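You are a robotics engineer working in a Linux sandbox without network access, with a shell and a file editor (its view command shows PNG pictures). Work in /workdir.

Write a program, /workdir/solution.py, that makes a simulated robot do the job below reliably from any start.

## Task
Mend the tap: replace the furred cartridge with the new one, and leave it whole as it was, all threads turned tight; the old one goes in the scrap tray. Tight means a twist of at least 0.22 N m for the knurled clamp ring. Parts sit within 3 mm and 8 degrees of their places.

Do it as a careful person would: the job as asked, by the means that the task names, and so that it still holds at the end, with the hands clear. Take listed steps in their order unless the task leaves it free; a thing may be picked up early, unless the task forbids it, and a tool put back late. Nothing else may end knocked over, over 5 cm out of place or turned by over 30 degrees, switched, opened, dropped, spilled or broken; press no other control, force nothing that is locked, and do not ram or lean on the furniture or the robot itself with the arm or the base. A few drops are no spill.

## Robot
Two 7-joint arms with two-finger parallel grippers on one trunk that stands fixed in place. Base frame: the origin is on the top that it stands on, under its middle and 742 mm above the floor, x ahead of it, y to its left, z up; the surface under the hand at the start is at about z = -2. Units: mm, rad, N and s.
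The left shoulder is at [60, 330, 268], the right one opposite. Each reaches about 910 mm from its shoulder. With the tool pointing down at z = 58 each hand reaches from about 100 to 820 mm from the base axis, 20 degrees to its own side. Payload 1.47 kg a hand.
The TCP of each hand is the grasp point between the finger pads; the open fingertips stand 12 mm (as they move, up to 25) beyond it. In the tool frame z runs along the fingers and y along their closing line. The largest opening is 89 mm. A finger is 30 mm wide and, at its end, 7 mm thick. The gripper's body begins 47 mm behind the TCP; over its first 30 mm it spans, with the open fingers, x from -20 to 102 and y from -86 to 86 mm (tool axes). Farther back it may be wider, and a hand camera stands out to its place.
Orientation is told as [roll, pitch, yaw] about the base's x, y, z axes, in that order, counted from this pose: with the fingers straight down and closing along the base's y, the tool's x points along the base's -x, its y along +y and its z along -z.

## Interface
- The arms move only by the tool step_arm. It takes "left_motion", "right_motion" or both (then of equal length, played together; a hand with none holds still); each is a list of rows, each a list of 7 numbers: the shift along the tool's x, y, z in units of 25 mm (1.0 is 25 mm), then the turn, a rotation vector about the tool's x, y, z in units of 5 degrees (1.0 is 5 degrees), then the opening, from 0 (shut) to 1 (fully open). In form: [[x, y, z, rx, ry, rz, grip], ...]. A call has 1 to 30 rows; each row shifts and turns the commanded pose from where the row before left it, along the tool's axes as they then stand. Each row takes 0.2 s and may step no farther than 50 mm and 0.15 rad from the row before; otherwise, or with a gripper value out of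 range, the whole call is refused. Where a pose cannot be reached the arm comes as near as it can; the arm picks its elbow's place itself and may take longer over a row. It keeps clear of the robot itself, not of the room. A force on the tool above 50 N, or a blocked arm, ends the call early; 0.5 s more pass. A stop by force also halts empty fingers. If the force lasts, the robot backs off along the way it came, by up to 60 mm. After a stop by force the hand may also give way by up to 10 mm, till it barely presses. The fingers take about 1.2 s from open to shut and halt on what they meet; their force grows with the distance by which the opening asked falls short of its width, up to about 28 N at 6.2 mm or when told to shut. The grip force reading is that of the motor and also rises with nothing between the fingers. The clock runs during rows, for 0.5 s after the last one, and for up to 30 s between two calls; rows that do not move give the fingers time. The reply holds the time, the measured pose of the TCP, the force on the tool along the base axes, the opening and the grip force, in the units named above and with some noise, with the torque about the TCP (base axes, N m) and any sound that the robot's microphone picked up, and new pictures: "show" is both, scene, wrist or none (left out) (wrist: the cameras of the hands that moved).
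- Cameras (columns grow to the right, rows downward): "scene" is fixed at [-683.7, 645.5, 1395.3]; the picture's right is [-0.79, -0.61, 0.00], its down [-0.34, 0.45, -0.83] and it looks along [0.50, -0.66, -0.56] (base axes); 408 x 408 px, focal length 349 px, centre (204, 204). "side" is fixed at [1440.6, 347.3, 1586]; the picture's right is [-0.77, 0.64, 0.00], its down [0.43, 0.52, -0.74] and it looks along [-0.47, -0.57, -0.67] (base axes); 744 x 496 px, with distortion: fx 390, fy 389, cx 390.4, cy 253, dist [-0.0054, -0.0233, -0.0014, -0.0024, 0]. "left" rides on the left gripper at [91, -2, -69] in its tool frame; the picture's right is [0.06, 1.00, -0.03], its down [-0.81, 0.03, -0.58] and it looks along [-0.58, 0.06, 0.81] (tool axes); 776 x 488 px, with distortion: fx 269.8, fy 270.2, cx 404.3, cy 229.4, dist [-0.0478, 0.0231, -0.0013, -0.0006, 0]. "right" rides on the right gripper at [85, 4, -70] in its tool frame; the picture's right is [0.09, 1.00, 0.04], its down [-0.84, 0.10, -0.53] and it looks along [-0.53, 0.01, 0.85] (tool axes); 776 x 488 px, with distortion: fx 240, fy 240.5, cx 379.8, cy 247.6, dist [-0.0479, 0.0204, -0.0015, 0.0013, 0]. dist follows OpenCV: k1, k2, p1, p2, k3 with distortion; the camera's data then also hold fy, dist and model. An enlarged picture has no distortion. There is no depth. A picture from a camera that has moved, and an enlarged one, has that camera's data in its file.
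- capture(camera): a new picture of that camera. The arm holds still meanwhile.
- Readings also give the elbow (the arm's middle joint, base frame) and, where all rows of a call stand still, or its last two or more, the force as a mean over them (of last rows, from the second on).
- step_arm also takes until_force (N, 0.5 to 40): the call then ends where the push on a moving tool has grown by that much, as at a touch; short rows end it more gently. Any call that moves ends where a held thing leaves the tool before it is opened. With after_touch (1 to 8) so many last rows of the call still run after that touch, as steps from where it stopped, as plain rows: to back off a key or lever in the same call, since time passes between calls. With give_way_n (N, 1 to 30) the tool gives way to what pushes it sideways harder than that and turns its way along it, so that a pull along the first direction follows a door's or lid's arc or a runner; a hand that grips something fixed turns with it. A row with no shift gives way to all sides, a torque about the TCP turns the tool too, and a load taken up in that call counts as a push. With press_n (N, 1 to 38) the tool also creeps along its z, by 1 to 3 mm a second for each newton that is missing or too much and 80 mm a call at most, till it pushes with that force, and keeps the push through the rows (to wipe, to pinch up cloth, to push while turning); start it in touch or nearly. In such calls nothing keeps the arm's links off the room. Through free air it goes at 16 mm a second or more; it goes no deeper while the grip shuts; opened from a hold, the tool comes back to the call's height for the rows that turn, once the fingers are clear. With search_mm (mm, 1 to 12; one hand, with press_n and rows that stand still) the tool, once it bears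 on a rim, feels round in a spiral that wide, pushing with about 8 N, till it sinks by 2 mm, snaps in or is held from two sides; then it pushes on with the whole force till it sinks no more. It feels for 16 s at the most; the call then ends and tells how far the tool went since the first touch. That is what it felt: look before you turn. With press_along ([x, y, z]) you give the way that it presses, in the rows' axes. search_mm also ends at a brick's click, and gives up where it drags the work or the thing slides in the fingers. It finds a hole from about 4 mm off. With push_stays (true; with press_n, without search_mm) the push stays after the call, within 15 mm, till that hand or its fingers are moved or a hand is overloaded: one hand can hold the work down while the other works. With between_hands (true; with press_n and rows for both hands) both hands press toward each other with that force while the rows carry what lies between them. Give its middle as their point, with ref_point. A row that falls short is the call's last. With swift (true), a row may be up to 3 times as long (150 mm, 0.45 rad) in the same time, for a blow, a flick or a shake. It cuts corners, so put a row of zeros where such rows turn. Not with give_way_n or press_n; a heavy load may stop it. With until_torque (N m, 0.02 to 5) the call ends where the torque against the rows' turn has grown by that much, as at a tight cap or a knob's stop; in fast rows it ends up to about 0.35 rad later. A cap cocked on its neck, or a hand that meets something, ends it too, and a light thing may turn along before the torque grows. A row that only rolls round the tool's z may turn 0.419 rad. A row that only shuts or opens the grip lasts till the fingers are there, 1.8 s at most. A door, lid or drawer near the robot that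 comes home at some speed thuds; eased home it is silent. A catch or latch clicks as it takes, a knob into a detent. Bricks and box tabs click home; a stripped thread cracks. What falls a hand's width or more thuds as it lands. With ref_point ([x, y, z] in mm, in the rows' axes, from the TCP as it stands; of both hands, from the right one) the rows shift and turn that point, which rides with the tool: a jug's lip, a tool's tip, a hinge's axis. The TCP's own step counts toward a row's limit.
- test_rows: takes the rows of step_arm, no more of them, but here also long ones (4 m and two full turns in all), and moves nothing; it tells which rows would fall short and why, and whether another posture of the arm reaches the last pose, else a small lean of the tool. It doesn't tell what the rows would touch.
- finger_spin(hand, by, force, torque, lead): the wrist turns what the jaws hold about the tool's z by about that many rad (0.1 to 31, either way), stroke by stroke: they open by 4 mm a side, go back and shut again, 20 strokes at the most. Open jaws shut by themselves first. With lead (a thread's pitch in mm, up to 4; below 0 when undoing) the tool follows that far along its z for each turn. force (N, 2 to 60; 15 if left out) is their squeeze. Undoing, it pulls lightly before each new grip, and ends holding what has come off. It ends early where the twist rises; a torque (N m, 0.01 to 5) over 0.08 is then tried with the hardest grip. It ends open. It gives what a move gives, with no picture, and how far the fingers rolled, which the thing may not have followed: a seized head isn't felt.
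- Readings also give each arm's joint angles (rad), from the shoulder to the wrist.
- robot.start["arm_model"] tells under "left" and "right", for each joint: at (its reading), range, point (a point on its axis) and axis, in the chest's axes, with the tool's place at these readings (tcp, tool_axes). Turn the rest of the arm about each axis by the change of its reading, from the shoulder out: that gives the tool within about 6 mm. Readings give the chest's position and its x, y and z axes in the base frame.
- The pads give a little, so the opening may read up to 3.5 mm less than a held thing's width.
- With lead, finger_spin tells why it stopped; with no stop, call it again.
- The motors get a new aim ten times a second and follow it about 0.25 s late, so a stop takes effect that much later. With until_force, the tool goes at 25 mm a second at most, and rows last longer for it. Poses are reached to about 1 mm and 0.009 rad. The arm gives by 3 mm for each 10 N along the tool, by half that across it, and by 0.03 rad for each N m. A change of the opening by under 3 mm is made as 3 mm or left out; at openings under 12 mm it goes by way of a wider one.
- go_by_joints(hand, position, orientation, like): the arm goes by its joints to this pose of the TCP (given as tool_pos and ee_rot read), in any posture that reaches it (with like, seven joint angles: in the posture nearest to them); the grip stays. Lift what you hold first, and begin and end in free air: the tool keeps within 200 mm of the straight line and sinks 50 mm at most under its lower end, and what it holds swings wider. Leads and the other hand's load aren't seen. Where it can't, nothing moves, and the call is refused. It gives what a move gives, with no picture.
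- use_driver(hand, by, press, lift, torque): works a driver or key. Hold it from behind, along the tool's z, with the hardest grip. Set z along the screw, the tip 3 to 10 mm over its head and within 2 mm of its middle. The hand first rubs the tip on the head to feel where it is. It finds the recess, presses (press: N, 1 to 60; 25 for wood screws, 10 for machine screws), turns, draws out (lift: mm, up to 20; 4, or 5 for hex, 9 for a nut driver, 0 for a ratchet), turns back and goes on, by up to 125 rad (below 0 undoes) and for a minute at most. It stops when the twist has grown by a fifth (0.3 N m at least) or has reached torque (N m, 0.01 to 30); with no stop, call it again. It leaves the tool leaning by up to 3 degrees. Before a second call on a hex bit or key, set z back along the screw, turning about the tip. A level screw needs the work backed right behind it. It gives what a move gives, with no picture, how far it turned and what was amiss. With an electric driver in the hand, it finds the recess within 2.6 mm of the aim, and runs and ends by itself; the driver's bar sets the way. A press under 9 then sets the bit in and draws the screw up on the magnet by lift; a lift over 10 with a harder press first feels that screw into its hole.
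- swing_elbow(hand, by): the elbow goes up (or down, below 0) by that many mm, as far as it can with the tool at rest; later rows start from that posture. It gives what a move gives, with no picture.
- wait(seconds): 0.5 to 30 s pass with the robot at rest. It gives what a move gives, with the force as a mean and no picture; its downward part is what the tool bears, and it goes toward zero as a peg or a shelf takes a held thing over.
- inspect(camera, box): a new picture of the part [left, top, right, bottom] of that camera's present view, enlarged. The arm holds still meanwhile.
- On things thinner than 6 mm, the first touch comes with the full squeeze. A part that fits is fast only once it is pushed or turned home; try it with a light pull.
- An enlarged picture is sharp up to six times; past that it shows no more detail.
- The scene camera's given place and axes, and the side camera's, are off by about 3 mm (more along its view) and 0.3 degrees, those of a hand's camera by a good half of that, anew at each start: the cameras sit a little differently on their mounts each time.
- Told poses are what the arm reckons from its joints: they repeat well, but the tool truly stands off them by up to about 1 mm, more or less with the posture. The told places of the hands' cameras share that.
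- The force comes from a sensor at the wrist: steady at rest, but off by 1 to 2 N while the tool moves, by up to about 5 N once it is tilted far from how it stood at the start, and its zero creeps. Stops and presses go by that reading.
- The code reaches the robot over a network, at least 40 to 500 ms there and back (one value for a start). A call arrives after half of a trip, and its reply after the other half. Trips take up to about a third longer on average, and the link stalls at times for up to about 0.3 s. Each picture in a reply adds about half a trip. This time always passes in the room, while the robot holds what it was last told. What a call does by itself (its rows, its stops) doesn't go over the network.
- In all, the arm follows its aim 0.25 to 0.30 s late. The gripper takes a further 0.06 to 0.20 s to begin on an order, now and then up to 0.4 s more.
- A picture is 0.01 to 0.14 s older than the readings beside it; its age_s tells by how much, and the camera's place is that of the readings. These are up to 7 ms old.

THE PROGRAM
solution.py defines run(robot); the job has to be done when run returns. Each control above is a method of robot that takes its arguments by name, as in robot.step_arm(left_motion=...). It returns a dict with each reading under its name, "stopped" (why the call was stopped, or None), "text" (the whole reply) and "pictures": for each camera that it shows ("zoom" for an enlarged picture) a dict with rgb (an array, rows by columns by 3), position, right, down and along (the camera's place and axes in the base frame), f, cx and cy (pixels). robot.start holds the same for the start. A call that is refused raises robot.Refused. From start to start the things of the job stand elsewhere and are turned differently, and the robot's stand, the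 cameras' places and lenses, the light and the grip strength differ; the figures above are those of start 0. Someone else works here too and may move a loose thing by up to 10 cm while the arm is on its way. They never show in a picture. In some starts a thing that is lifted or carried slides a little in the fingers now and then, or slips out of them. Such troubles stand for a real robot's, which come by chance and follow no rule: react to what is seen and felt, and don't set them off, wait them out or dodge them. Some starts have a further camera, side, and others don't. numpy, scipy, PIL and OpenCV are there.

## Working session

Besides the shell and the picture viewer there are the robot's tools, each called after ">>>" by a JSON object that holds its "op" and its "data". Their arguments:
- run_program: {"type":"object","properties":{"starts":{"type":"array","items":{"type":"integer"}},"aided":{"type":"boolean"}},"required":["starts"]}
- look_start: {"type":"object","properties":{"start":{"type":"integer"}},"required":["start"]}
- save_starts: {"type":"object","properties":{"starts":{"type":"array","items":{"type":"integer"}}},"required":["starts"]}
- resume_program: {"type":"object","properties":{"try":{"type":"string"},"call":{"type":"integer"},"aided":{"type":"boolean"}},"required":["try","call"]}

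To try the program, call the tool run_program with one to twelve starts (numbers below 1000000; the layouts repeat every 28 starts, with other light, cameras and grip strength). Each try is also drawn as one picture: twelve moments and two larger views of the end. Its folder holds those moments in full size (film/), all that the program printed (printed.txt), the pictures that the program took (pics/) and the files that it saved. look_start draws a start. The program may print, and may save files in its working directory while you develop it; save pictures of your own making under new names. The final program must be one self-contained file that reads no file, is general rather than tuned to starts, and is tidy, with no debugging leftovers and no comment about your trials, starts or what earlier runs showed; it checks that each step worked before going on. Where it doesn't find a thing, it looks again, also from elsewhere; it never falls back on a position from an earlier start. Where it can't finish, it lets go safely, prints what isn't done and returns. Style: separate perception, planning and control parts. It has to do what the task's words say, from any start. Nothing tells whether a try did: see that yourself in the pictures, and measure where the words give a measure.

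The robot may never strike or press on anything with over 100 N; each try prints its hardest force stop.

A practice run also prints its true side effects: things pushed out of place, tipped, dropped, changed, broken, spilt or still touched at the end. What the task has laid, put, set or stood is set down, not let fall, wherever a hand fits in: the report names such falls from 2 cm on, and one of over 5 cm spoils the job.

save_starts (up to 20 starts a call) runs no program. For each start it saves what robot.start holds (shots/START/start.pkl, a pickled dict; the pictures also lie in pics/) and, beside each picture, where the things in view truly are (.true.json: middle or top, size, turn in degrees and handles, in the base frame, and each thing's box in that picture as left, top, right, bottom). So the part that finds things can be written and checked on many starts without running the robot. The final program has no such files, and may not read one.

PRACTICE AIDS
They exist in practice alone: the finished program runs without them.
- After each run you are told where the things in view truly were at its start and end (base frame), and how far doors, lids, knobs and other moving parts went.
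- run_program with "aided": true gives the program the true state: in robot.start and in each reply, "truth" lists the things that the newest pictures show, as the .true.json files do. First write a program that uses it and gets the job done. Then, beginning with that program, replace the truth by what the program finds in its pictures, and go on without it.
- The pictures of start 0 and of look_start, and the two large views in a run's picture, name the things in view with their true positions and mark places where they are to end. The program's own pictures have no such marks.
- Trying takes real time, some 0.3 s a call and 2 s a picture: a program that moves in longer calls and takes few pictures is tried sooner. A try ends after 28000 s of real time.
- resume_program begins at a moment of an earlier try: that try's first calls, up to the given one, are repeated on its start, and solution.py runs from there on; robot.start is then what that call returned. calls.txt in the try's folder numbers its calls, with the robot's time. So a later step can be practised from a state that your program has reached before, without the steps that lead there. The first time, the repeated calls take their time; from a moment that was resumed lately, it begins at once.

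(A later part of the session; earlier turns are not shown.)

View /workdir/m2.png

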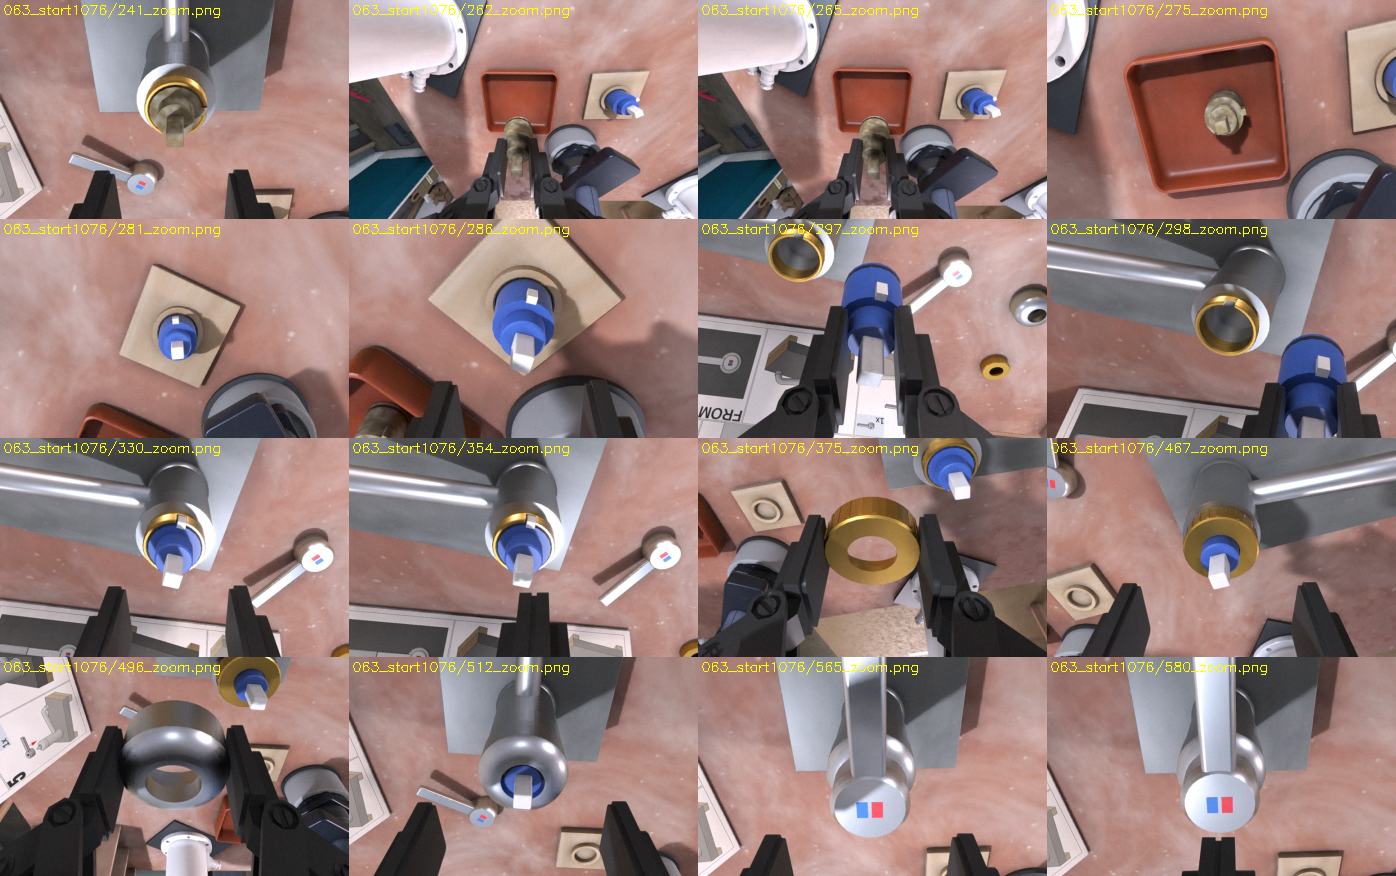

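```bash
cd /workdir && cmp solution.py dev/final_062.py && echo same && python3 -m py_compile solution.py && echo compiles; for d in runs/06[234]_*; do cmp -s $d/solution.py solution.py || echo "differs $d"; echo "$(basename $d): $(tr '\n' '|' < $d/printed.txt)"; done; grep -nE "open\(|imread|imwrite|pickle|truth" solution.py
```

```text
same
compiles
062_start1063: The clamp ring is turned tight with 0.55 N m.|The tap is mended.|
062_start1064: The clamp ring is turned tight with 0.56 N m.|The tap is mended.|
062_start1065: The clamp ring is turned tight with 0.59 N m.|The tap is mended.|
062_start1066: The clamp ring is turned tight with 0.54 N m.|The tap is mended.|
062_start1067: The clamp ring is turned tight with 0.49 N m.|The tap is mended.|
062_start1068: Trying again: the part left the fingers|The clamp ring is turned tight with 0.56 N m.|The tap is mended.|
062_start1069: The clamp ring is turned tight with 0.56 N m.|The tap is mended.|
062_start1070: Trying again: the part left the fingers|The clamp ring is turned tight with 0.55 N m.|Trying again: the lever is not seen where it was|Trying again: the part left the fingers|Trying again: the lever is not seen where it was|Trying again: the lever is not seen where it was|The tap is mended.|
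062_start1071: The clamp ring is turned tight with 0.69 N m.|The tap is mended.|
062_start1072: The clamp ring is turned tight with 0.63 N m.|Trying again: the dome is not seen where it was|Trying again: the dome has slid in the fingers|The tap is mended.|
062_start1073: The clamp ring is turned tight with 0.70 N m.|Trying again: the part left the fingers|The tap is mended.|
062_start1074: The clamp ring is turned tight with 0.64 N m.|The tap is mended.|
063_start1075: The clamp ring is turned tight with 0.54 N m.|The tap is mended.|
063_start1076: The clamp ring is turned tight with 0.47 N m.|The tap is mended.|
063_start1077: The clamp ring is turned tight with 0.72 N m.|The tap is mended.|
063_start1078: The clamp ring is turned tight with 0.56 N m.|Trying again: the lever is not seen where it was|The tap is mended.|
063_start1079: The clamp ring is turned tight with 0.69 N m.|The tap is mended.|
063_start1080: The clamp ring is turned tight with 0.60 N m.|The tap is mended.|
063_start1081: The clamp ring is turned tight with 0.61 N m.|The tap is mended.|
063_start1082: Trying again: the part left the fingers|The clamp ring is turned tight with 0.50 N m.|The tap is mended.|
064_start1083: Trying again: the part left the fingers|Trying again: the clamp ring is not seen where it was|The clamp ring is turned tight with 0.57 N m.|The tap is mended.|
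064_start1084: The clamp ring is turned tight with 0.55 N m.|The tap is mended.|
064_start1085: The clamp ring is turned tight with 0.63 N m.|The tap is mended.|
064_start1086: The clamp ring is turned tight with 0.55 N m.|The tap is mended.|
064_start1087: The clamp ring is turned tight with 0.59 N m.|The tap is mended.|
064_start1088: The clamp ring is turned tight with 0.46 N m.|Trying again: the part left the fingers|Trying again: the part left the fingers|The tap is mended.|
064_start1089: Trying again: the part left the fingers|The clamp ring is turned tight with 0.49 N m.|Trying again: the dome is not seen where it was|The tap is mended.|
064_start1090: The clamp ring is turned tight with 0.61 N m.|The tap is mended.|
```

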